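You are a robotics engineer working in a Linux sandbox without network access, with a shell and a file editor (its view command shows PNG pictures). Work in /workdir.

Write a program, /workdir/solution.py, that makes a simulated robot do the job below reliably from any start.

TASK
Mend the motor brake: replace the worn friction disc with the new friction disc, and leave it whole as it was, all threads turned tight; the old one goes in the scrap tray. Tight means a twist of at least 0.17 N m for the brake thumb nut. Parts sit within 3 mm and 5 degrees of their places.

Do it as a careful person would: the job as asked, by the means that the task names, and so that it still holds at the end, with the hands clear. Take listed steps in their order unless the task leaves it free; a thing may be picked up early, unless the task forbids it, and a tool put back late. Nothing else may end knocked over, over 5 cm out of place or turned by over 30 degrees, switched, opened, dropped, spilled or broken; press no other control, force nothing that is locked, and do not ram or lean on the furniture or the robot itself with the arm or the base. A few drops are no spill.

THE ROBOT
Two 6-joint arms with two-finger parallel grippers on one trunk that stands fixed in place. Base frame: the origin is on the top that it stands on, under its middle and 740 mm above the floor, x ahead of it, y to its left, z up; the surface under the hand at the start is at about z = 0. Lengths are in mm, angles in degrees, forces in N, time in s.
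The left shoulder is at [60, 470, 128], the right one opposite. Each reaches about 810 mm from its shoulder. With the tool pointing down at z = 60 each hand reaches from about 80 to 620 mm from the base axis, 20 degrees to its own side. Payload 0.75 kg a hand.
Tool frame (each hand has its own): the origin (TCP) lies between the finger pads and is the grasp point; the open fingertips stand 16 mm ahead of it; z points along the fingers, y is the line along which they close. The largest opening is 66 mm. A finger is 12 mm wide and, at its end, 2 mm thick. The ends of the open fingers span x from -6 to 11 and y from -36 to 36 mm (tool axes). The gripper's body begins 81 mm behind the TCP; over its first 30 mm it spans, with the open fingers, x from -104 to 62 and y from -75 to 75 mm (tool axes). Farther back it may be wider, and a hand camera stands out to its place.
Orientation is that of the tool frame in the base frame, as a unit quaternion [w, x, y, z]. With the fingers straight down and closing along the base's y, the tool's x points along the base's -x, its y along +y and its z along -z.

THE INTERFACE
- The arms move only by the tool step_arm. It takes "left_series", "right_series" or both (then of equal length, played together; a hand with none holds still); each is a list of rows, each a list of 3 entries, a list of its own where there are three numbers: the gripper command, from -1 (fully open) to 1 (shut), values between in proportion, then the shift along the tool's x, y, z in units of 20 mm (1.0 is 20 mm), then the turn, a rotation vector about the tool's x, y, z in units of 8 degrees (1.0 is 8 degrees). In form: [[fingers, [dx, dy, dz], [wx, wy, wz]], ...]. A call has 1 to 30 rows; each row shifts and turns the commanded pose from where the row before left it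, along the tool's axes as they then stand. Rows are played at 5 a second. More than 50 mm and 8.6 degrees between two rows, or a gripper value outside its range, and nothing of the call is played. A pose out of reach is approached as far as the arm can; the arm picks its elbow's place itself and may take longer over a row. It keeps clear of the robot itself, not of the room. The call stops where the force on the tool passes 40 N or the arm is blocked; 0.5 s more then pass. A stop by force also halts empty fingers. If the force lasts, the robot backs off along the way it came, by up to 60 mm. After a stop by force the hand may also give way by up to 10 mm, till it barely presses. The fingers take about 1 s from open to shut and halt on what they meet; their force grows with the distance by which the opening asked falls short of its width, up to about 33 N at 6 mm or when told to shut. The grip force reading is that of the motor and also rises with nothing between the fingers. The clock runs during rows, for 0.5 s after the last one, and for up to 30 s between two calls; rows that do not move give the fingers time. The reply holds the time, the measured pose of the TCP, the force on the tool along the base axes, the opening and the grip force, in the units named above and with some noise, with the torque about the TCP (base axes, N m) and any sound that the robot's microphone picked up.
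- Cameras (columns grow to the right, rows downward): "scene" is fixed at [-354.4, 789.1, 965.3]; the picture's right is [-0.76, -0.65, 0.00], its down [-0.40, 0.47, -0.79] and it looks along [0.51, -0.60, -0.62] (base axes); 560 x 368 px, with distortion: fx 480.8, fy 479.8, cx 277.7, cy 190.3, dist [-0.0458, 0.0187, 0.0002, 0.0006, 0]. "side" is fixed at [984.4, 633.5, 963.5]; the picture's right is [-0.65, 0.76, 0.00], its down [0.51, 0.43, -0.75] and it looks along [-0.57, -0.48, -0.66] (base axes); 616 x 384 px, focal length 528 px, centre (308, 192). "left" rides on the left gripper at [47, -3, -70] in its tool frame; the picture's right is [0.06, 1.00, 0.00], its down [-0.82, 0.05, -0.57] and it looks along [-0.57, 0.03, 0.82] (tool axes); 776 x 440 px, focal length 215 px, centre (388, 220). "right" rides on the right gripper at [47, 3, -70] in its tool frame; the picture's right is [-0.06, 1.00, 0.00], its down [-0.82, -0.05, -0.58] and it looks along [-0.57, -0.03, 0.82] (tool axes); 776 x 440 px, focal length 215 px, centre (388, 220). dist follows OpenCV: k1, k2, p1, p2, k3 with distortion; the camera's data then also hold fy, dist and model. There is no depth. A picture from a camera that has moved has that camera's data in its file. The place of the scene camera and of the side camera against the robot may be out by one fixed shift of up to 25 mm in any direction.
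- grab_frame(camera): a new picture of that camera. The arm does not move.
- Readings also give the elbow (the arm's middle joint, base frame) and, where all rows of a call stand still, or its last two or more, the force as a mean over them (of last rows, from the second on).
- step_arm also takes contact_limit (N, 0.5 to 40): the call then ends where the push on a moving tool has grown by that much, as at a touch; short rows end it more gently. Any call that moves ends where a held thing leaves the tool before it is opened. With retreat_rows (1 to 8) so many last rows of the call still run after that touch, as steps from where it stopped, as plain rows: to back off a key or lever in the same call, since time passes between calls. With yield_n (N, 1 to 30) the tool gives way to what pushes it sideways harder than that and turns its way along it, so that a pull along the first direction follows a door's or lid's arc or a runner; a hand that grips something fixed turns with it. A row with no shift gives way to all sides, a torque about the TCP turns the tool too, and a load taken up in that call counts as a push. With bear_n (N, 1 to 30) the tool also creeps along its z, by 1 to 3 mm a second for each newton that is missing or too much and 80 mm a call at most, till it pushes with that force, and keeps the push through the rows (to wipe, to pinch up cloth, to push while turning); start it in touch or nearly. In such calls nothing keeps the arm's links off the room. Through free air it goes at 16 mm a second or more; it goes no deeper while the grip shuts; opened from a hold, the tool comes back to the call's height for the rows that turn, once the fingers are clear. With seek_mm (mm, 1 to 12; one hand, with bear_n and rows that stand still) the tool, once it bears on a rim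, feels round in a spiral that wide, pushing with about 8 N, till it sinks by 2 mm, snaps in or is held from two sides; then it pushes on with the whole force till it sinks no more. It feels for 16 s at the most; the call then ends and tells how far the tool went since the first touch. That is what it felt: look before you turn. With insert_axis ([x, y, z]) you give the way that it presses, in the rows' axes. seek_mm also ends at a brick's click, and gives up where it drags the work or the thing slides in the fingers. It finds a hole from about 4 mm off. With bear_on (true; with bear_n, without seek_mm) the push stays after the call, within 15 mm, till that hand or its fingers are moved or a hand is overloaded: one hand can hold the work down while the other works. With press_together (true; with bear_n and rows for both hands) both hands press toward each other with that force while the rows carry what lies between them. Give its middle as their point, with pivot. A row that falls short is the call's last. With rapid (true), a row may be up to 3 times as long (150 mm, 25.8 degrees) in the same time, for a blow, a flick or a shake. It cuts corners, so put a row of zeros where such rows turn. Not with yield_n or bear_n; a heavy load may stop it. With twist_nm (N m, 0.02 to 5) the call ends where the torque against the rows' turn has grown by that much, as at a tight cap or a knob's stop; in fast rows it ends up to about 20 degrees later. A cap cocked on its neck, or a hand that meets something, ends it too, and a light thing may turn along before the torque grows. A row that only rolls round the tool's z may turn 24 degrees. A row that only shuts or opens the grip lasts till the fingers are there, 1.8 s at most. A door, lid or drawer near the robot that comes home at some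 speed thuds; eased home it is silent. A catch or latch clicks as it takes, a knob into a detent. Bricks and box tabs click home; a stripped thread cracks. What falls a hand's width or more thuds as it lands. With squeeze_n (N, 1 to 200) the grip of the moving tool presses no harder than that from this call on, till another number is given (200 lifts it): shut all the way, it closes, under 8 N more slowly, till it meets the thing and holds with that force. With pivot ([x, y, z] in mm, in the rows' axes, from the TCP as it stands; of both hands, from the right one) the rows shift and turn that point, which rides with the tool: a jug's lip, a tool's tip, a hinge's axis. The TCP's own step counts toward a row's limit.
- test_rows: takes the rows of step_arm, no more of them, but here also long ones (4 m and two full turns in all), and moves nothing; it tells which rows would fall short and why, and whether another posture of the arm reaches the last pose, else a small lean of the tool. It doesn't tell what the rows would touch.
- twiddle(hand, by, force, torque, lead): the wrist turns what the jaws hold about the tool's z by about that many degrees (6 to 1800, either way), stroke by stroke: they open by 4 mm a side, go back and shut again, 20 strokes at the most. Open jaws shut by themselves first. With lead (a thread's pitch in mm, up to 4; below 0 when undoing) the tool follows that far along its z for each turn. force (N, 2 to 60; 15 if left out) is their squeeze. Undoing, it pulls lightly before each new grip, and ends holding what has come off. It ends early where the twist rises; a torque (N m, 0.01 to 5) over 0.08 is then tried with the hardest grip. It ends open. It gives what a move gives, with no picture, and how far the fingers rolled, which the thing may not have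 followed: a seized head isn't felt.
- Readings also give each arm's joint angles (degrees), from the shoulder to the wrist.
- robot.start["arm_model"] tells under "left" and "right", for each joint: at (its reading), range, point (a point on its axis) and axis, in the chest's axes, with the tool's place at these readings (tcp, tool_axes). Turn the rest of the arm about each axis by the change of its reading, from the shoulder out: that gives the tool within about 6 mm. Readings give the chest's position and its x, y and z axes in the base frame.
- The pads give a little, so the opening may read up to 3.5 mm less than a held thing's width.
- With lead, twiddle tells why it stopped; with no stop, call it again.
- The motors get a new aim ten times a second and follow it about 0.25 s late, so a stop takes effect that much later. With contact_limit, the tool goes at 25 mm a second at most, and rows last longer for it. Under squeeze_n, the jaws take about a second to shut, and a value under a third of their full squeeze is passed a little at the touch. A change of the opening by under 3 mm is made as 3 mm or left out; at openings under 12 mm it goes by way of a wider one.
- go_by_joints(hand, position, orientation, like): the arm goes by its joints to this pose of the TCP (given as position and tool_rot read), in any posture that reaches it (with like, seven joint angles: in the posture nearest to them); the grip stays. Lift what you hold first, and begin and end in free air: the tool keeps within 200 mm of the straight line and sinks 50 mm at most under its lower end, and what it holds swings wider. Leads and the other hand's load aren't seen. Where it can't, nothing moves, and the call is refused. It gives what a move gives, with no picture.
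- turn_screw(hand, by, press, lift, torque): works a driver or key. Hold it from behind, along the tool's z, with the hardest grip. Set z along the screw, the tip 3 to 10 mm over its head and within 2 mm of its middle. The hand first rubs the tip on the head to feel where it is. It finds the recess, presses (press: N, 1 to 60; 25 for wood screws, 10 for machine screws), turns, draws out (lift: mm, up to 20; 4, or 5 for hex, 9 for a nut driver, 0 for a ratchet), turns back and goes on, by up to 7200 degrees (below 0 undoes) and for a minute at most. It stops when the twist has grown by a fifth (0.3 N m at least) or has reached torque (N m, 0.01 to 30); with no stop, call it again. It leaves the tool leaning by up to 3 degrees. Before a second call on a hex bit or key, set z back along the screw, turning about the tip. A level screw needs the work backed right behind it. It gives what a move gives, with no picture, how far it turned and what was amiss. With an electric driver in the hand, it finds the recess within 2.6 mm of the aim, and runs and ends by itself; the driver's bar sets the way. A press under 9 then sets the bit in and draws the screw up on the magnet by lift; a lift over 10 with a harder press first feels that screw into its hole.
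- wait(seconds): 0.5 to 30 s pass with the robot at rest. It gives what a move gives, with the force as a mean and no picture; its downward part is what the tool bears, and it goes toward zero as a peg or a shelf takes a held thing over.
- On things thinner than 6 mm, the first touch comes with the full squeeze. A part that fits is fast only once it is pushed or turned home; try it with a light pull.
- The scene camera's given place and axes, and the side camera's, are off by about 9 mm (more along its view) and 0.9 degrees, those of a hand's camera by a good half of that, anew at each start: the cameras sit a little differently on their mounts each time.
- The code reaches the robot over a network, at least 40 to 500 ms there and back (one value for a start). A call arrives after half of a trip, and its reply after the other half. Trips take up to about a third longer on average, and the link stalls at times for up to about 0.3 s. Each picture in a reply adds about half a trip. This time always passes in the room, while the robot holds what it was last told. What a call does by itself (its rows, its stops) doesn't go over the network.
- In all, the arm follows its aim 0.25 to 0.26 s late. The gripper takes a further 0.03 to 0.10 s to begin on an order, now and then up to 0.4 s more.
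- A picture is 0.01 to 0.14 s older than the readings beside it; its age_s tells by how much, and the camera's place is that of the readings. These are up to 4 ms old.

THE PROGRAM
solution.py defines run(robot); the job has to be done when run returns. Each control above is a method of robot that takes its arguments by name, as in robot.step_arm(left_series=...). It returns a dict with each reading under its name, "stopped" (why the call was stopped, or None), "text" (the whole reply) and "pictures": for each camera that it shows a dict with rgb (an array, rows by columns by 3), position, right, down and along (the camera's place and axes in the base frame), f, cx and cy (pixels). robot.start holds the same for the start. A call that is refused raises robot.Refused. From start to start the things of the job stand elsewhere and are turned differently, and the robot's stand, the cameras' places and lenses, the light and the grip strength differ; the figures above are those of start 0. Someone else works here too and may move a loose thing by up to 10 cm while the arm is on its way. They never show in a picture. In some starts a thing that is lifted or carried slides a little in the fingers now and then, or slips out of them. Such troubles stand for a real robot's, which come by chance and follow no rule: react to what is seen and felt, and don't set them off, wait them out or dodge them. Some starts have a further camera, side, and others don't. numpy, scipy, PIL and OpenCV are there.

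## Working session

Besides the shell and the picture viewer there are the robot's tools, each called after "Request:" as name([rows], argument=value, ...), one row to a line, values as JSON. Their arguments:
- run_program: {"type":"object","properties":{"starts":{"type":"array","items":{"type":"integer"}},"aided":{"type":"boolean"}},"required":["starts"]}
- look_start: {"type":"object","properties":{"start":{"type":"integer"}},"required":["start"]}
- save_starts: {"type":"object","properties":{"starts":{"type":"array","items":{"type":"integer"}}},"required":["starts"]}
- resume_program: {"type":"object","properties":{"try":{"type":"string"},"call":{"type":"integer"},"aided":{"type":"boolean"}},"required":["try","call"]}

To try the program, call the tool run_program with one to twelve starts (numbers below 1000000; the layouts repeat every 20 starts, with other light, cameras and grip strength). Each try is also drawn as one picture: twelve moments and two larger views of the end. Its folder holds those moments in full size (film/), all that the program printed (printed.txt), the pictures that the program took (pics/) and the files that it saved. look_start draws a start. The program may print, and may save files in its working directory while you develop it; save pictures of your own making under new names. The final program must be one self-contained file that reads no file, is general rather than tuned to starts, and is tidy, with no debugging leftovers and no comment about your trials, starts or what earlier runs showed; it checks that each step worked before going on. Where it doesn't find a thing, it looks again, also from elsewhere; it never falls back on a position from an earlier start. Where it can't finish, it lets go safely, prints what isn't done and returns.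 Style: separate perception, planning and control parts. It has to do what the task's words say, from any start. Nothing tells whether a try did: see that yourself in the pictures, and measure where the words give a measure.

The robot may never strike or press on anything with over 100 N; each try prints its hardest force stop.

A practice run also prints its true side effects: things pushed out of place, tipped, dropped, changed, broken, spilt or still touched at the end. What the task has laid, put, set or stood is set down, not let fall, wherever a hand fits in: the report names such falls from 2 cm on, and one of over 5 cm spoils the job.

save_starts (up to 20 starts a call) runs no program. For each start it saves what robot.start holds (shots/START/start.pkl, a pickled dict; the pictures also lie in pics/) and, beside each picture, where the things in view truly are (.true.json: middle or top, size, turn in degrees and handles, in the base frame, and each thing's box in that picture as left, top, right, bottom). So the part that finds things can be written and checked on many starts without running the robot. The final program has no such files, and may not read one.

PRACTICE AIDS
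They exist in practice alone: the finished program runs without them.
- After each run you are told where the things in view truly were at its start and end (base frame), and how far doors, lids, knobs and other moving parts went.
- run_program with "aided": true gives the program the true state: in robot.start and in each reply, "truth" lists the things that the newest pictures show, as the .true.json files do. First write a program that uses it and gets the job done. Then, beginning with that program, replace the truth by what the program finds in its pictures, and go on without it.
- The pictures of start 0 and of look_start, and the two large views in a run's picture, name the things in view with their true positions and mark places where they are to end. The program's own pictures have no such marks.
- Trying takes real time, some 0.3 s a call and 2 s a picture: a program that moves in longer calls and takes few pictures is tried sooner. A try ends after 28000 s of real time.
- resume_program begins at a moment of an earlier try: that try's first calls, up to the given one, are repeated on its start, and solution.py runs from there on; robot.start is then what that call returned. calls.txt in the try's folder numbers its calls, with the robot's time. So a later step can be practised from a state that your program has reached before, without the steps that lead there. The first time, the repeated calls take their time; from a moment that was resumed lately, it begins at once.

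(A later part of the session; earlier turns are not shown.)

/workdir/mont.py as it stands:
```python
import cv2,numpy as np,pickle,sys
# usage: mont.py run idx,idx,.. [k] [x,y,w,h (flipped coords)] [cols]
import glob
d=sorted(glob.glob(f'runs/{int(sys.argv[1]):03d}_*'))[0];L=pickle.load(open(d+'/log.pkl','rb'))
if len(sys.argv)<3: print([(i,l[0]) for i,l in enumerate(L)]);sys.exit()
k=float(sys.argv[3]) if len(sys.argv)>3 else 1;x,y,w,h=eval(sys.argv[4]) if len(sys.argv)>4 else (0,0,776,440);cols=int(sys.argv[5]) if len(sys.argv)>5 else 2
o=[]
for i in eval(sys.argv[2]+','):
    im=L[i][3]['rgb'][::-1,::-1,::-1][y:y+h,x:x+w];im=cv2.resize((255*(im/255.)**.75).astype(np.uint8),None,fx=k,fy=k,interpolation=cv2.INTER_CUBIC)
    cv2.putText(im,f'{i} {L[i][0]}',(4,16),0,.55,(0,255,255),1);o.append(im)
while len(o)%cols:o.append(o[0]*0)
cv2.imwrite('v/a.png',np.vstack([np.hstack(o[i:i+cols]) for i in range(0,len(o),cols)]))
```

View /workdir/v/a1.png

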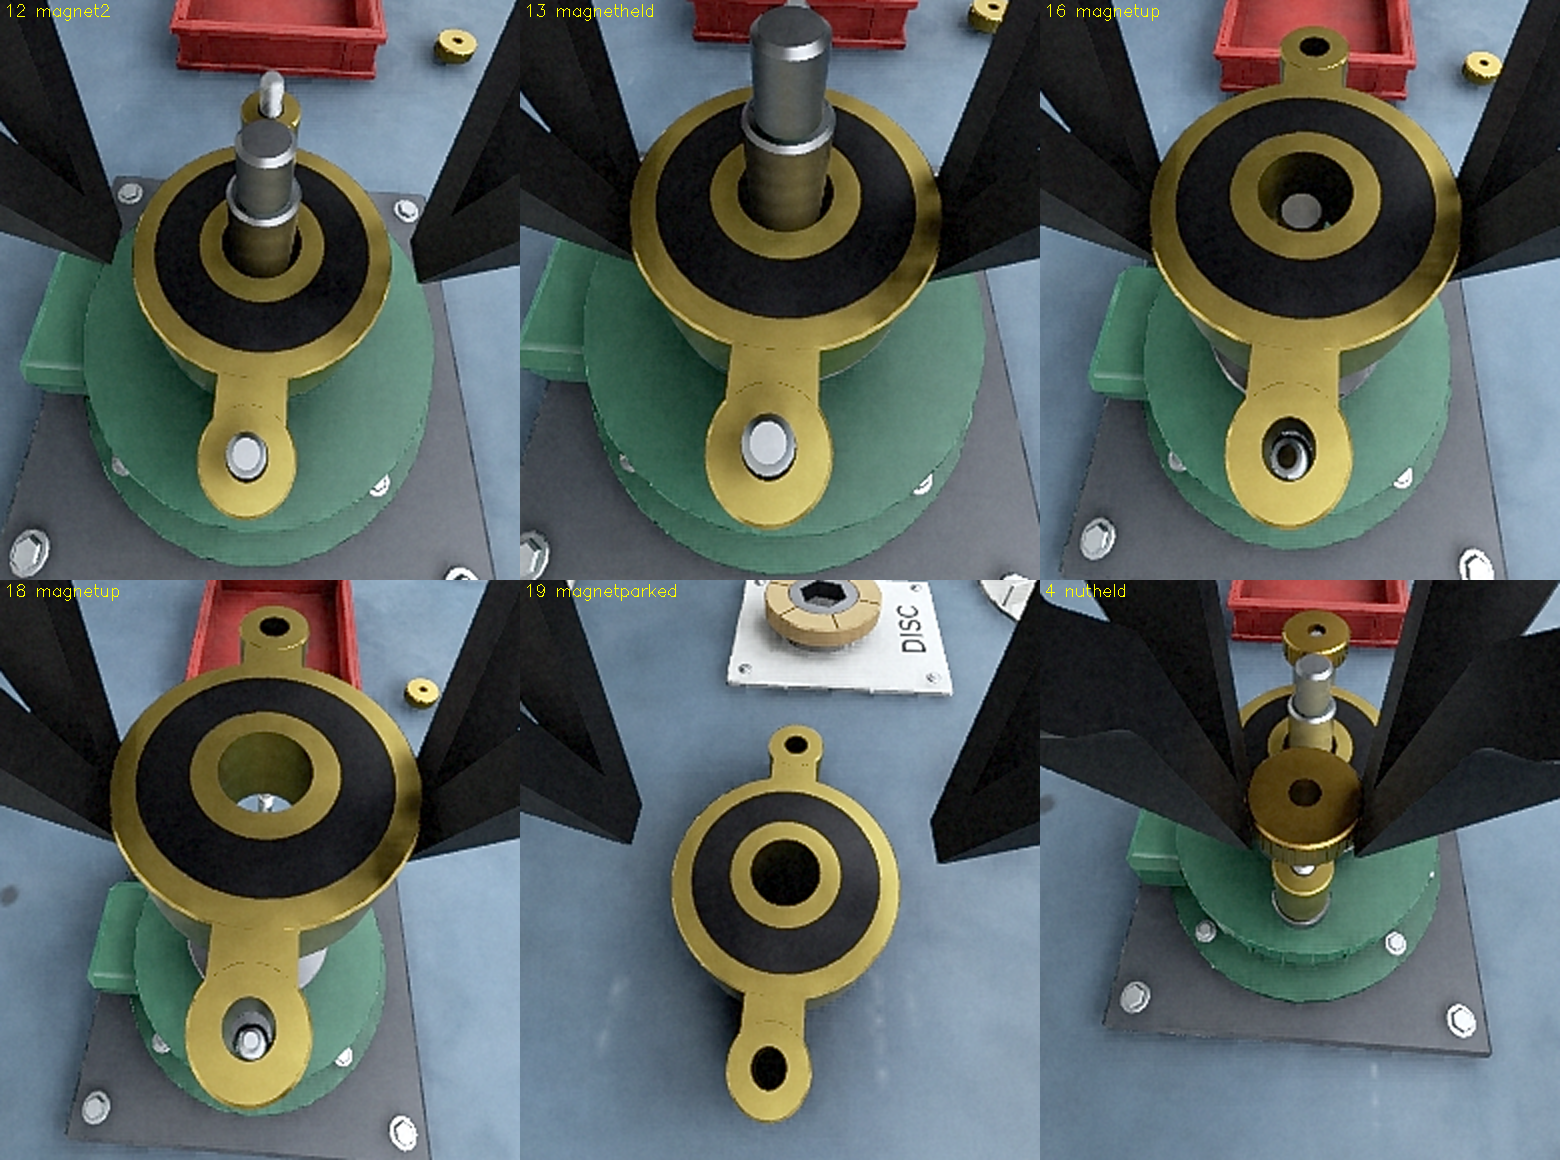

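View /workdir/v/a2.png

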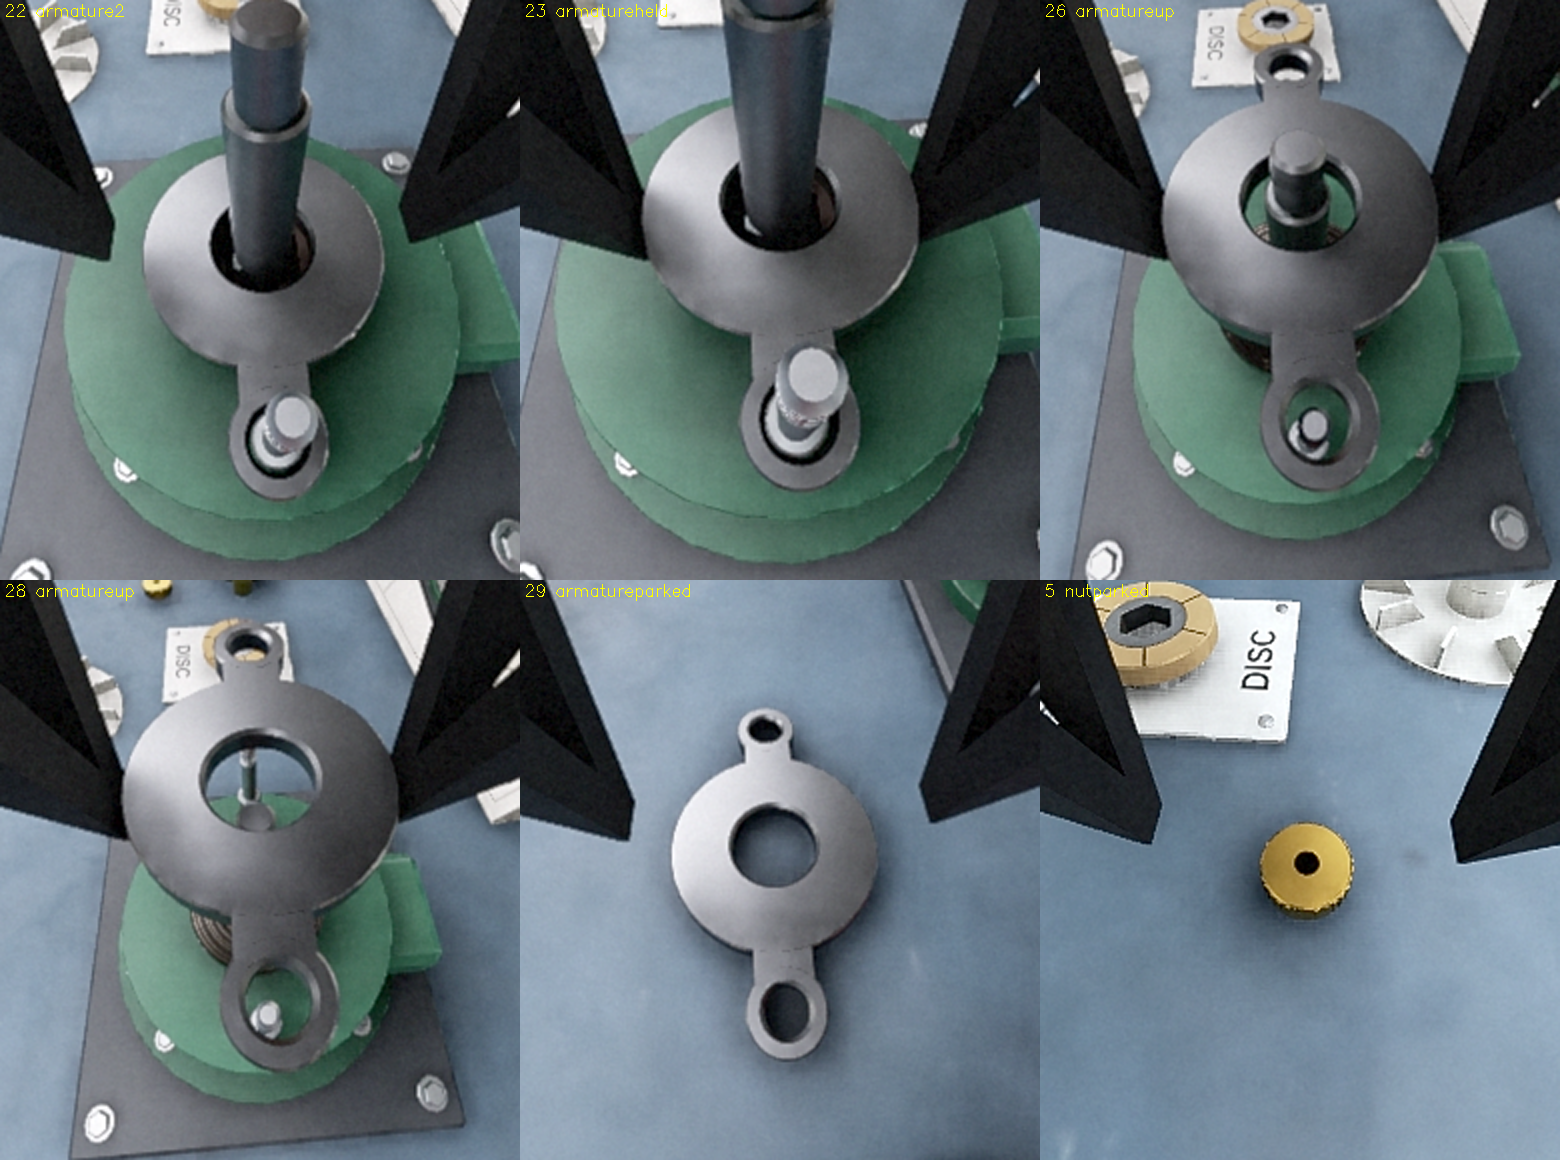

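View /workdir/v/a3.png

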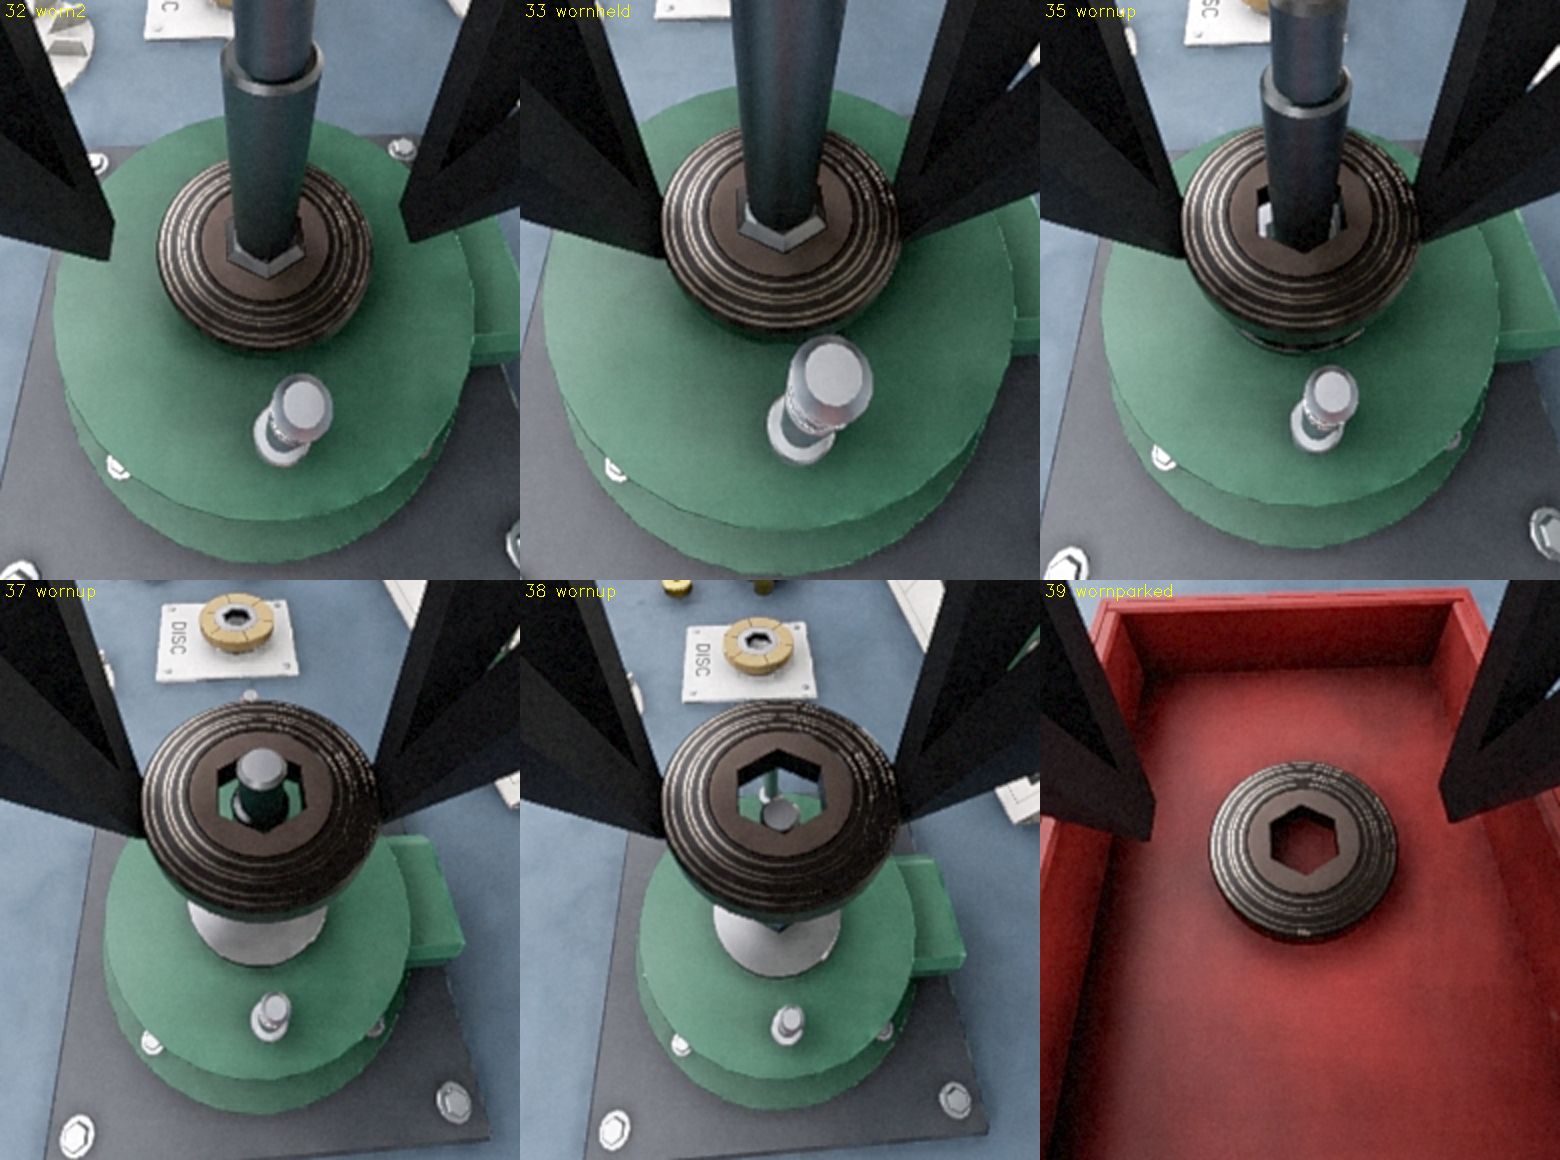

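```bash
cd /workdir; cat ba2.py; cat fing.py; python3 - <<'E'
import pickle
L=pickle.load(open('runs/008_start0/log.pkl','rb'))
for i in (0,13,19,29,39):
    print(i,L[i][0])
    for t in L[i][4]: print('   ',t)
E
```

```text
from vis import *
X,names,SEG,keys,D,M=pickle.load(open('fing.pkl','rb'))
def mount(h,d): return mkT(Rot.from_rotvec(d[3:],degrees=True).as_matrix()@M[h][:3,:3],M[h][:3,3]+d[:3])
MT={h:mount(h,D[keys.index((0,h))]) for h in M}
L=pickle.load(open('runs/003_start0/log.pkl','rb'))[14:]
par=dict(a=80,t=6,b=69,wr=7,fr=66,fz=12,tr=55.5,tz=52,bx=72,by=20,bz=45,hr=13,fanz=125,fanr=52,mr=29,er=9,ar=29,aer=10,sr=5,nr=12,nz=106,dr=26,fb=41.5,fwr=4.5)
def model(p):
    g=type('P',(),p)
    B=[box(-g.a,g.a,-g.a,g.a,0,g.t,n=24),Cyl(g.fr,g.t,g.fz,n=70,use='tb'),Cyl(52,g.fz,44,use=''),Cyl(g.tr,g.tz-9,g.tz,n=70,use='t'),box(50,g.bx,-g.by,g.by,20,g.bz,n=6,use='t'),box(-58,-50,-20,20,18,40,use='')]
    for i in(1,-1):
        for j in(1,-1):B+=[Cyl(g.wr,g.t,g.t+1,i*g.b,j*g.b,n=12,use='t'),Cyl(5,g.t,g.t+5,i*g.b,j*g.b,use='')]
    B+=[Cyl(g.hr,125,154,n=20,use='ts'),Cyl(g.fanr,122,g.fanz,n=70,use='tb'),Cyl(g.mr,76,102,use='tbs'),Cyl(g.ar,67,75,use='bs'),Cyl(g.dr,g.tz,67,use='bs')]
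    for i in(1,-1):B+=[Cyl(g.er,76,102,0,41*i,n=14,use='bs'),Cyl(g.aer,67,75,0,41*i,n=14,use='b'),Cyl(g.sr,g.tz,67,0,41*i,n=10,use='bs'),Cyl(g.nr,g.nz,116,0,41*i,n=16),box(-7,7,*sorted((20*i,41*i)),67,102,use='')]
    for k in range(10):
        c=np.array([(34,-1),(52,-1),(52,1),(34,1)]);a=np.radians(90+36*k);c=c@np.array([[np.cos(a),np.sin(a)],[-np.sin(a),np.cos(a)]]);B.append(Prism(c,125,137,use=''))
    return B
WB=mkT(np.eye(3),[295,0,0]);ims=[prep(l[3]['rgb']) for l in L];mk={h:cv2.dilate(finger_mask(MT[h],66),np.ones((7,7))) for h in M}
Ts=[];B=model(par)
for l,im in zip(L,ims):
    h=l[1];T=inv(camT(l[3])@inv(M[h])@MT[h])@WB
    P,u,n,ok,ids=outline(B,T,mk[h]);d=shift(im,u[ok],n[ok],30)
    T=tw(np.r_[0,0,0,-d[1]/F*57.3,d[0]/F*57.3,0])@T
    T,q=fit(im,B,T,mk[h],Rs=(10,10,8,8,6,6,5,4,3,3,2,2));Ts.append(T)
ks=[k for k in par if k not in('fb','fwr')]
for R in(4,3,3,2,2,2,1.5,1.5):
    B=model(par);Bs=[model({**par,k:par[k]+1e-3}) for k in ks];H=np.eye(len(ks))*.3;gv=np.zeros(len(ks));st=[];rs=[]
    for l,im,T in zip(L,ims,Ts):
        P,u,n,ok,ids=outline(B,T,mk[l[1]]);P,u,n=P[ok],u[ok],n[ok];off,g=nearest(im,u,n,R,R*.6);r=-off;eye=inv(T)[:3,3]
        f=lambda P,T:((proj(app(T,P))-u)*n).sum(1)*1e3
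        Jp=np.array([f(edges(b,eye)[0][ok],T) for b in Bs]).T;Jc=np.array([f(P,T@tw(np.eye(6)[k]*1e-3)) for k in range(6)]).T
        w=g*g/(g*g+150)/(1+(r/(R*.25))**2);A=inv(Jc.T@(Jc*w[:,None])+1e-3*np.eye(6));C=Jc.T@(Jp*w[:,None]);b=Jc.T@(w*r)
        H+=Jp.T@(Jp*w[:,None])-C.T@A@C;gv+=Jp.T@(w*r)-C.T@A@b;st.append((A,C,b));rs.append(r)
    dp=-np.linalg.solve(H,gv)
    for k,v in zip(ks,dp):par[k]+=v
    Ts=[T@tw(-A@(b+C@dp)) for T,(A,C,b) in zip(Ts,st)]
    print(R,np.median(abs(np.concatenate(rs))))
print({k:round(float(v),2) for k,v in par.items()})
out=[];B=model(par)
for i,(l,T) in enumerate(zip(L,Ts)):
    h=l[1];tool=WB@inv(T)@inv(MT[h]);rd=camT(l[3])@inv(M[h])
    print(i,l[0],h,'read',rd[:3,3],'true-read',tool[:3,3]-rd[:3,3],Rot.from_matrix(tool[:3,:3]@rd[:3,:3].T).as_rotvec(degrees=True),np.median(abs(rs[i])).round(2))
    if i in(2,8,10,14,22,23):
        P,u,n,ok,ids=outline(B,T,mk[h]);c=u[ok].mean(0);out.append(overlay(l[3]['rgb'],[(u[ok],(0,0,255))],crop=(c[0]-90,c[1]-115,180,230)))
cv2.imwrite('v/a.png',np.vstack([np.hstack(out[:3]),np.hstack(out[3:])]))
pickle.dump((Ts,par),open('ba2.pkl','wb'))
from kin import *
import pickle,cv2,sys
from scipy.ndimage import map_coordinates
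from scipy.optimize import least_squares
from scipy.sparse import lil_matrix
def camT(p): return mkT(Rot.from_matrix(np.array([p['right'],p['down'],p['along']]).T).as_matrix(),p['position'])
def toolT(r,h): return mkT(q2R(r[h+'_tool_rot']),r[h+'_position'])
S=[pickle.load(open(f'shots/{s}/start.pkl','rb')) for s in range(20)]
M={}
for h in('left','right'):
    Ts=[np.linalg.inv(toolT(s,h))@camT(s['pictures'][h]) for s in S]
    M[h]=mkT(Rot.from_matrix([T[:3,:3] for T in Ts]).mean().as_matrix(),np.mean([T[:3,3] for T in Ts],0))
    print(h,M[h].round(4).tolist(),np.std([T[:3,3] for T in Ts],0))
f,cx,cy=214.7,387.5,219.5
def ray(h,u): 
    d=M[h][:3,:3]@[(u[0]-cx)/f,(u[1]-cy)/f,1];return M[h][:3,3],d/np.linalg.norm(d)
px=lambda p:(p[0]/2,(p[1]+280)/2)
neg=dict(A=(621,97),B=(632,133),C=(495,530),D=(260,222),K=(395,327),W1=(215,368),W2=(200,420),W3=(338,500),T=(522,226))
pos=dict(A=(925,78),B=(918,117),C=(1080,510),D=(1310,173),K=(1155,299),W1=(1338,331),W2=(1352,392),W3=(1243,470),T=(1058,228))
P={}
for k in neg:
    o1,d1=ray('right',px(pos[k]));o2,d2=ray('right',px(neg[k]));o2=o2*[1,-1,1];d2=d2*[1,-1,1]
    # fingers are mirror images; give the pair a parallax by their tip position
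    P[k]=(o1,d1,o2,d2)
L=pickle.load(open('runs/003_start0/log.pkl','rb'))
pos36=dict(A=(855,83),B=(852,120),C=(972,535),D=(1160,187),W1=(1100,335),W2=(1116,403))
def tri(o1,d1,o2,d2):
    t=np.linalg.lstsq(np.c_[d1,-d2],o2-o1,rcond=None)[0];return (o1+t[0]*d1+o2+t[1]*d2)/2
for k in pos36:
    o1,d1=ray('right',px(pos[k]));o2,d2=ray('right',px(pos36[k]))
    print(k,tri(o1,d1,o2+[0,15,0],d2))
def onplane(u):
    o,d=ray('right',px(u)); n=np.array([0,1,0.085]); t=(32.6+16*0.085-o@n)/(d@n); return o+t*d
Q={k:onplane(pos[k]) for k in pos}; Q['D']=np.array([17.7,55.57,-34.72])
SEG=[('A','B',.2,.8,6),('B','C',.03,.97,30),('A','D',.04,.8,20),('K','W1',.1,.9,10),('K','T',.1,.6,8),('W2','W3',.1,.9,10)]
Q=dict(A=[8,33,16.3],B=[-1.7,32.9,16.3],C=[-25.3,39.4,-50],D=[17.9,57.6,-33.9],K=[9.45,39.8,-42.6],T=[6.8,38.5,-29.2],W1=[18.8,41.1,-52.6],W2=[17.6,41,-55.1],W3=[4.8,40.9,-55.2])
Q2={};S2=[]
for i,(a,b,t0,t1,n) in enumerate(SEG):
    A=np.array(Q[a],float);B=np.array(Q[b],float);Q2[f'{i}a']=A+t0*(B-A);Q2[f'{i}b']=A+t1*(B-A);S2.append((f'{i}a',f'{i}b',0,1,n))
Q=Q2;SEG=S2;names=list(Q)
DIR=np.repeat([(Q[b]-Q[a])/np.linalg.norm(Q[b]-Q[a]) for a,b,*_ in SEG],2,0)
views=[]
for i,s in enumerate(S):
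    for h in('left','right'): views.append(((i,h),s['pictures'][h]['rgb'],s[h+'_width']))
for l in L[:14]:
    if l[2][l[1]+'_width']>20: views.append(((0,l[1]),l[3]['rgb'],l[2][l[1]+'_width']))
keys=sorted({v[0] for v in views})
def pts(X,w):
    out=[];tan=[]
    for sg in(1,-1):
        for a,b,t0,t1,n in SEG:
            A=X[names.index(a)];B=X[names.index(b)]
            p=A+np.linspace(t0,t1,n)[:,None]*(B-A)+[0,(w-66)/2,0]
            out.append(p*[1,sg,1]);tan.append(np.tile((B-A)/np.linalg.norm(B-A)*[1,sg,1],(n,1)))
    return np.vstack(out),np.vstack(tan)
segid=np.concatenate([np.full(s[4],i) for i,s in enumerate(SEG)]*2)
def proj(Tc,P):
    c=(P-Tc[:3,3])@Tc[:3,:3];return np.c_[c[:,0]/c[:,2]*f+cx,c[:,1]/c[:,2]*f+cy]
def mount(h,d): return mkT(Rot.from_rotvec(d[3:],degrees=True).as_matrix()@M[h][:3,:3],M[h][:3,3]+d[:3])
X=np.array([Q[k] for k in names]);D=np.zeros((len(keys),6))
G=[cv2.GaussianBlur(v[1].astype(np.float32).mean(2),(0,0),0.7) for v in views]
sign=None
def measure(g,u,n,R):
    global sign
    s=np.arange(-R-4,R+4.01,0.25);t=np.c_[-n[:,1],n[:,0]]
    prof=sum(map_coordinates(g,[u[:,1,None]+n[:,1,None]*s+k*t[:,1,None],u[:,0,None]+n[:,0,None]*s+k*t[:,0,None]],order=1,mode='nearest') for k in(-1,0,1))/3
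    return s,prof
for it,R in enumerate((22,14,8,4,3,2,2)):
    obs=[]
    for v,g in zip(views,G):
        Tc=mount(v[0][1],D[keys.index(v[0])]);P,T=pts(X,v[2]);u=proj(Tc,P);t=proj(Tc,P+T*.01)-u;t/=np.linalg.norm(t,axis=1)[:,None];n=np.c_[-t[:,1],t[:,0]]
        side=np.array([1,1,-1,1,-1,1])[segid]*np.repeat([1,-1],len(P)//2)
        n=n*side[:,None]
        s,prof=measure(g,u,n,R)
        if it==0 and v is views[0]: print([np.round(prof[segid==k][:len(prof[segid==k])//2,[10,-10]].mean(0)) for k in range(6)])
        lp=np.log(prof+25)
        gr=prof[:,4:]-prof[:,:-4];sc=(lp[:,4:]-lp[:,:-4])*(prof[:,:-4]<90)*(np.abs(s[2:-2])<=R);ss=s[2:-2]
        k=sc.argmax(1);i=np.arange(len(k))
        for _ in range(6):
            k=np.clip(k,2,len(ss)-3);k=k+np.where(gr[i,k+1]>gr[i,k],1,np.where(gr[i,k-1]>gr[i,k],-1,0))
        k=np.clip(k,2,len(ss)-3)
        a,b,c=gr[i,k-2],gr[i,k],gr[i,k+2]
        off=ss[k]+0.5*np.clip(0.5*(a-c)/np.minimum(a-2*b+c,-1e-6),-1,1)
        ok=(b>10)&(u[:,1]<436)
        if v[2]<60: ok&=(segid<2)|((segid==2)&(v[2]>40))|((segid!=4)&(v[2]>44))
        obs.append((u+n*off[:,None],n,ok))
    X0=np.array([Q[k] for k in names])
    def res(z,full=True):
        Xx=z[:36].reshape(12,3);Dd=z[36:].reshape(-1,6);out=[]
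        for v,(m,n,ok) in zip(views,obs):
            u=proj(mount(v[0][1],Dd[keys.index(v[0])]),pts(Xx,v[2])[0]);out.append((((u-m)*n).sum(1))[ok])
        if not full: return out
        return np.r_[np.concatenate(out),(Xx-X0).ravel()*0.03,((Xx-X0)*DIR).sum(1)*3,(Dd*[.1,.1,.1,.6,.6,.6]).ravel()]
    z=np.r_[X.ravel(),D.ravel()];N=len(res(z));Sp=lil_matrix((N,len(z)));r=0
    for v,o in zip(views,obs):
        n=o[2].sum();k=36+6*keys.index(v[0]);Sp[r:r+n,:36]=1;Sp[r:r+n,k:k+6]=1;r+=n
    Sp[r:r+48,:36]=1
    for i in range(36,len(z)):Sp[r+12+i,i]=1
    from scipy.optimize._numdiff import approx_derivative
    for gi in range(5):
        r0=res(z);J=approx_derivative(res,z,sparsity=Sp.tocsr(),method='2-point',abs_step=1e-4).toarray()
        w=np.ones(N);w[:r]=1/(1+(r0[:r]/max(0.4,R/6))**2)
        dz=-np.linalg.solve(J.T@(J*w[:,None]),J.T@(w*r0))
        if it<2:
            Jd=J[:,36:];dz=np.r_[np.zeros(36),-np.linalg.solve(Jd.T@(Jd*w[:,None]),Jd.T@(w*r0))]
        z=z+dz
    X=z[:36].reshape(12,3);D=z[36:].reshape(-1,6);rr=res(z,False)
    print(R,'med',np.median(np.abs(np.concatenate(rr))),'n',r)
for k,x in zip(names,X):print(k,x)
for k,d,r in zip(keys,D,rr):print(k,d,len(r),np.median(abs(r)).round(2))
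print(D.mean(0),D.std(0));print([np.median(abs(r)).round(2) for r in rr[40:]])
pickle.dump((X,names,SEG,keys,D,M),open('fing.pkl','wb'))

ims=[]
for j in (5,12,42,48):
    v=views[j];im=cv2.resize((255*(v[1][:,:,::-1]/255.)**.5).astype(np.uint8),None,fx=2,fy=2,interpolation=cv2.INTER_CUBIC)
    u=proj(mount(v[0][1],D[keys.index(v[0])]),pts(X,v[2])[0])
    for p,o in zip(u,obs[j][2]):cv2.circle(im,tuple(np.round((p*2+.5)*16).astype(int)),24,(0,255,0) if o else (0,0,255),-1,cv2.LINE_AA,4)
    ims.append(im[300:,100:1450])
cv2.imwrite('v/a.png',np.vstack(ims[:3]))
for j in (0,1,5,12,14,40,41,42,44,46,48):
    r=np.full(len(segid),np.nan);r[obs[j][2]]=rr[j];h=len(r)//2
    print(views[j][0],views[j][2],np.array([np.nanmean(r[:h][segid[:h]==k]) for k in range(6)]),np.array([np.nanmean(r[h:][segid[h:]==k]) for k in range(6)]))
R=np.full((len(views),len(segid)),np.nan)
for j in range(len(views)):R[j,obs[j][2]]=rr[j]
m=np.nanmedian(R[:40],0);print(m[:h]);print(m[h:])
0 fan0
    {'name': 'new friction disc', 'centre': [295.0, 200.0, 17.0], 'size': [52.0, 52.0, 9.0], 'yaw': -76.0, 'tilt': 0, 'foot_top_z': [12.0, 21.0]}
    {'name': 'brake armature', 'centre': [295.0, 0.0, 71.0], 'size': [101.0, 58.0, 8.0], 'yaw': -90.0, 'tilt': 0, 'foot_top_z': [67.0, 75.0]}
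    {'name': 'brake magnet', 'centre': [295.0, 0.0, 89.0], 'size': [99.0, 58.0, 26.0], 'yaw': -90.0, 'tilt': 0, 'foot_top_z': [76.0, 102.0]}
    {'name': 'brake thumb nut', 'centre': [295.0, 41.0, 109.0], 'size': [24.0, 24.0, 14.0], 'yaw': -90.0, 'tilt': 0, 'foot_top_z': [102.0, 116.0]}
    {'name': 'brake thumb nut', 'centre': [295.0, -41.0, 109.0], 'size': [24.0, 24.0, 14.0], 'yaw': -90.0, 'tilt': 0, 'foot_top_z': [102.0, 116.0]}
    {'name': 'white brake fan', 'centre': [295.0, 0.0, 138.0], 'size': [104.0, 104.0, 32.0], 'yaw': -90.0, 'tilt': 0, 'foot_top_z': [122.0, 154.0]}
    {'name': 'worn friction disc', 'centre': [295.0, 0.0, 63.0], 'size': [52.0, 52.0, 9.0], 'yaw': -90.0, 'tilt': 0, 'foot_top_z': [58.0, 67.0]}
    {'name': 'scrap', 'top': [295.0, -250.0, 5.0], 'size': [148.0, 108.0], 'yaw': -90.0}
    {'name': 'scrap tray', 'centre': [295.0, -250.0, 18.0], 'size': [160.0, 120.0, 35.0], 'yaw': -90.0, 'tilt': 0, 'foot_top_z': [0.0, 35.0]}
    {'name': 'brake leaflet', 'centre': [513.0, 271.0, 133.0], 'size': [420.0, 193.0, 265.0], 'yaw': -85.0, 'tilt': 0, 'foot_top_z': [0.0, 265.0]}
13 magnetheld
    {'name': 'new friction disc', 'centre': [295.0, 200.0, 17.0], 'size': [52.0, 52.0, 9.0], 'yaw': -76.0, 'tilt': 0, 'foot_top_z': [12.0, 21.0]}
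    {'name': 'brake armature', 'centre': [295.0, 0.0, 71.0], 'size': [101.0, 58.0, 8.0], 'yaw': -90.0, 'tilt': 0, 'foot_top_z': [67.0, 75.0]}
    {'name': 'brake magnet', 'centre': [295.0, 0.0, 89.0], 'size': [99.0, 58.0, 26.0], 'yaw': -90.0, 'tilt': 0, 'foot_top_z': [75.0, 102.0]}
    {'name': 'brake thumb nut', 'centre': [230.0, 289.0, 7.0], 'size': [24.0, 24.0, 14.0], 'yaw': -74.0, 'tilt': 0, 'foot_top_z': [0.0, 14.0]}
    {'name': 'brake thumb nut', 'centre': [179.0, -196.0, 7.0], 'size': [24.0, 24.0, 14.0], 'yaw': -45.0, 'tilt': 0, 'foot_top_z': [0.0, 14.0]}
    {'name': 'white brake fan', 'centre': [160.0, 155.0, 16.0], 'size': [104.0, 104.0, 32.0], 'yaw': -81.0, 'tilt': 0, 'foot_top_z': [0.0, 32.0]}
    {'name': 'worn friction disc', 'centre': [295.0, 0.0, 63.0], 'size': [52.0, 52.0, 9.0], 'yaw': -90.0, 'tilt': 0, 'foot_top_z': [58.0, 67.0]}
    {'name': 'scrap', 'top': [295.0, -250.0, 5.0], 'size': [148.0, 108.0], 'yaw': -90.0}
    {'name': 'scrap tray', 'centre': [295.0, -250.0, 18.0], 'size': [160.0, 120.0, 35.0], 'yaw': -90.0, 'tilt': 0, 'foot_top_z': [0.0, 35.0]}
    {'name': 'brake leaflet', 'centre': [513.0, 271.0, 133.0], 'size': [420.0, 193.0, 265.0], 'yaw': -85.0, 'tilt': 0, 'foot_top_z': [0.0, 265.0]}
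19 magnetparked
    {'name': 'new friction disc', 'centre': [295.0, 200.0, 17.0], 'size': [52.0, 52.0, 9.0], 'yaw': -76.0, 'tilt': 0, 'foot_top_z': [12.0, 21.0]}
    {'name': 'brake armature', 'centre': [295.0, 0.0, 71.0], 'size': [101.0, 58.0, 8.0], 'yaw': -90.0, 'tilt': 0, 'foot_top_z': [67.0, 75.0]}
    {'name': 'brake magnet', 'centre': [304.0, 330.0, 13.0], 'size': [99.0, 58.0, 26.0], 'yaw': -91.0, 'tilt': 0, 'foot_top_z': [0.0, 26.0]}
    {'name': 'brake thumb nut', 'centre': [230.0, 289.0, 7.0], 'size': [24.0, 24.0, 14.0], 'yaw': -74.0, 'tilt': 0, 'foot_top_z': [0.0, 14.0]}
    {'name': 'brake thumb nut', 'centre': [179.0, -196.0, 7.0], 'size': [24.0, 24.0, 14.0], 'yaw': -45.0, 'tilt': 0, 'foot_top_z': [0.0, 14.0]}
    {'name': 'white brake fan', 'centre': [160.0, 155.0, 16.0], 'size': [104.0, 104.0, 32.0], 'yaw': -81.0, 'tilt': 0, 'foot_top_z': [0.0, 32.0]}
    {'name': 'worn friction disc', 'centre': [295.0, 0.0, 63.0], 'size': [52.0, 52.0, 9.0], 'yaw': -90.0, 'tilt': 0, 'foot_top_z': [58.0, 67.0]}
    {'name': 'scrap', 'top': [295.0, -250.0, 5.0], 'size': [148.0, 108.0], 'yaw': -90.0}
    {'name': 'brake leaflet', 'centre': [513.0, 271.0, 133.0], 'size': [420.0, 193.0, 265.0], 'yaw': -85.0, 'tilt': 0, 'foot_top_z': [0.0, 265.0]}
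    {'name': 'scrap tray', 'centre': [295.0, -250.0, 18.0], 'size': [160.0, 120.0, 35.0], 'yaw': -90.0, 'tilt': 0, 'foot_top_z': [0.0, 35.0]}
29 armatureparked
    {'name': 'new friction disc', 'centre': [295.0, 200.0, 17.0], 'size': [52.0, 52.0, 9.0], 'yaw': -76.0, 'tilt': 0, 'foot_top_z': [12.0, 21.0]}
    {'name': 'brake armature', 'centre': [147.0, -113.0, 4.0], 'size': [101.0, 58.0, 8.0], 'yaw': -90.0, 'tilt': 0, 'foot_top_z': [0.0, 8.0]}
    {'name': 'brake magnet', 'centre': [304.0, 330.0, 13.0], 'size': [99.0, 58.0, 26.0], 'yaw': -91.0, 'tilt': 0, 'foot_top_z': [0.0, 26.0]}
    {'name': 'brake thumb nut', 'centre': [230.0, 289.0, 7.0], 'size': [24.0, 24.0, 14.0], 'yaw': -74.0, 'tilt': 0, 'foot_top_z': [0.0, 14.0]}
    {'name': 'brake thumb nut', 'centre': [179.0, -196.0, 7.0], 'size': [24.0, 24.0, 14.0], 'yaw': -45.0, 'tilt': 0, 'foot_top_z': [0.0, 14.0]}
    {'name': 'white brake fan', 'centre': [160.0, 155.0, 16.0], 'size': [104.0, 104.0, 32.0], 'yaw': -81.0, 'tilt': 0, 'foot_top_z': [0.0, 32.0]}
    {'name': 'worn friction disc', 'centre': [295.0, 0.0, 63.0], 'size': [52.0, 52.0, 9.0], 'yaw': -90.0, 'tilt': 0, 'foot_top_z': [58.0, 67.0]}
    {'name': 'scrap', 'top': [295.0, -250.0, 5.0], 'size': [148.0, 108.0], 'yaw': -90.0}
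    {'name': 'scrap tray', 'centre': [295.0, -250.0, 18.0], 'size': [160.0, 120.0, 35.0], 'yaw': -90.0, 'tilt': 0, 'foot_top_z': [0.0, 35.0]}
    {'name': 'brake leaflet', 'centre': [513.0, 271.0, 133.0], 'size': [420.0, 193.0, 265.0], 'yaw': -85.0, 'tilt': 0, 'foot_top_z': [0.0, 265.0]}
39 wornparked
    {'name': 'new friction disc', 'centre': [295.0, 200.0, 17.0], 'size': [52.0, 52.0, 9.0], 'yaw': -76.0, 'tilt': 0, 'foot_top_z': [12.0, 21.0]}
    {'name': 'brake armature', 'centre': [147.0, -113.0, 4.0], 'size': [101.0, 58.0, 8.0], 'yaw': -90.0, 'tilt': 0, 'foot_top_z': [0.0, 8.0]}
    {'name': 'brake magnet', 'centre': [304.0, 330.0, 13.0], 'size': [99.0, 58.0, 26.0], 'yaw': -91.0, 'tilt': 0, 'foot_top_z': [0.0, 26.0]}
    {'name': 'brake thumb nut', 'centre': [230.0, 289.0, 7.0], 'size': [24.0, 24.0, 14.0], 'yaw': -74.0, 'tilt': 0, 'foot_top_z': [0.0, 14.0]}
    {'name': 'brake thumb nut', 'centre': [179.0, -196.0, 7.0], 'size': [24.0, 24.0, 14.0], 'yaw': -45.0, 'tilt': 0, 'foot_top_z': [0.0, 14.0]}
    {'name': 'white brake fan', 'centre': [160.0, 155.0, 16.0], 'size': [104.0, 104.0, 32.0], 'yaw': -81.0, 'tilt': 0, 'foot_top_z': [0.0, 32.0]}
    {'name': 'worn friction disc', 'centre': [296.0, -248.0, 10.0], 'size': [52.0, 52.0, 9.0], 'yaw': -90.0, 'tilt': 0, 'foot_top_z': [5.0, 14.0]}
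    {'name': 'scrap', 'top': [295.0, -250.0, 5.0], 'size': [148.0, 108.0], 'yaw': -90.0}
    {'name': 'scrap tray', 'centre': [295.0, -250.0, 18.0], 'size': [160.0, 120.0, 35.0], 'yaw': -90.0, 'tilt': 0, 'foot_top_z': [0.0, 35.0]}
    {'name': 'brake leaflet', 'centre': [513.0, 271.0, 133.0], 'size': [420.0, 193.0, 265.0], 'yaw': -85.0, 'tilt': 0, 'foot_top_z': [0.0, 265.0]}
    {'name': 'slot nut', 'centre': [635.0, -524.0, 15.0], 'size': [34.0, 28.0, 22.0], 'yaw': -53.0, 'tilt': 0, 'foot_top_z': [4.0, 26.0]}
```

```bash
cd /workdir; python3 mont.py 8 42,44,48,50 4 330,130,130,200 3; cp v/a.png v/a1.png; python3 mont.py 8 43,45,49 4 320,130,130,200 3; cp v/a.png v/a2.png
```

```text
(no output)
```

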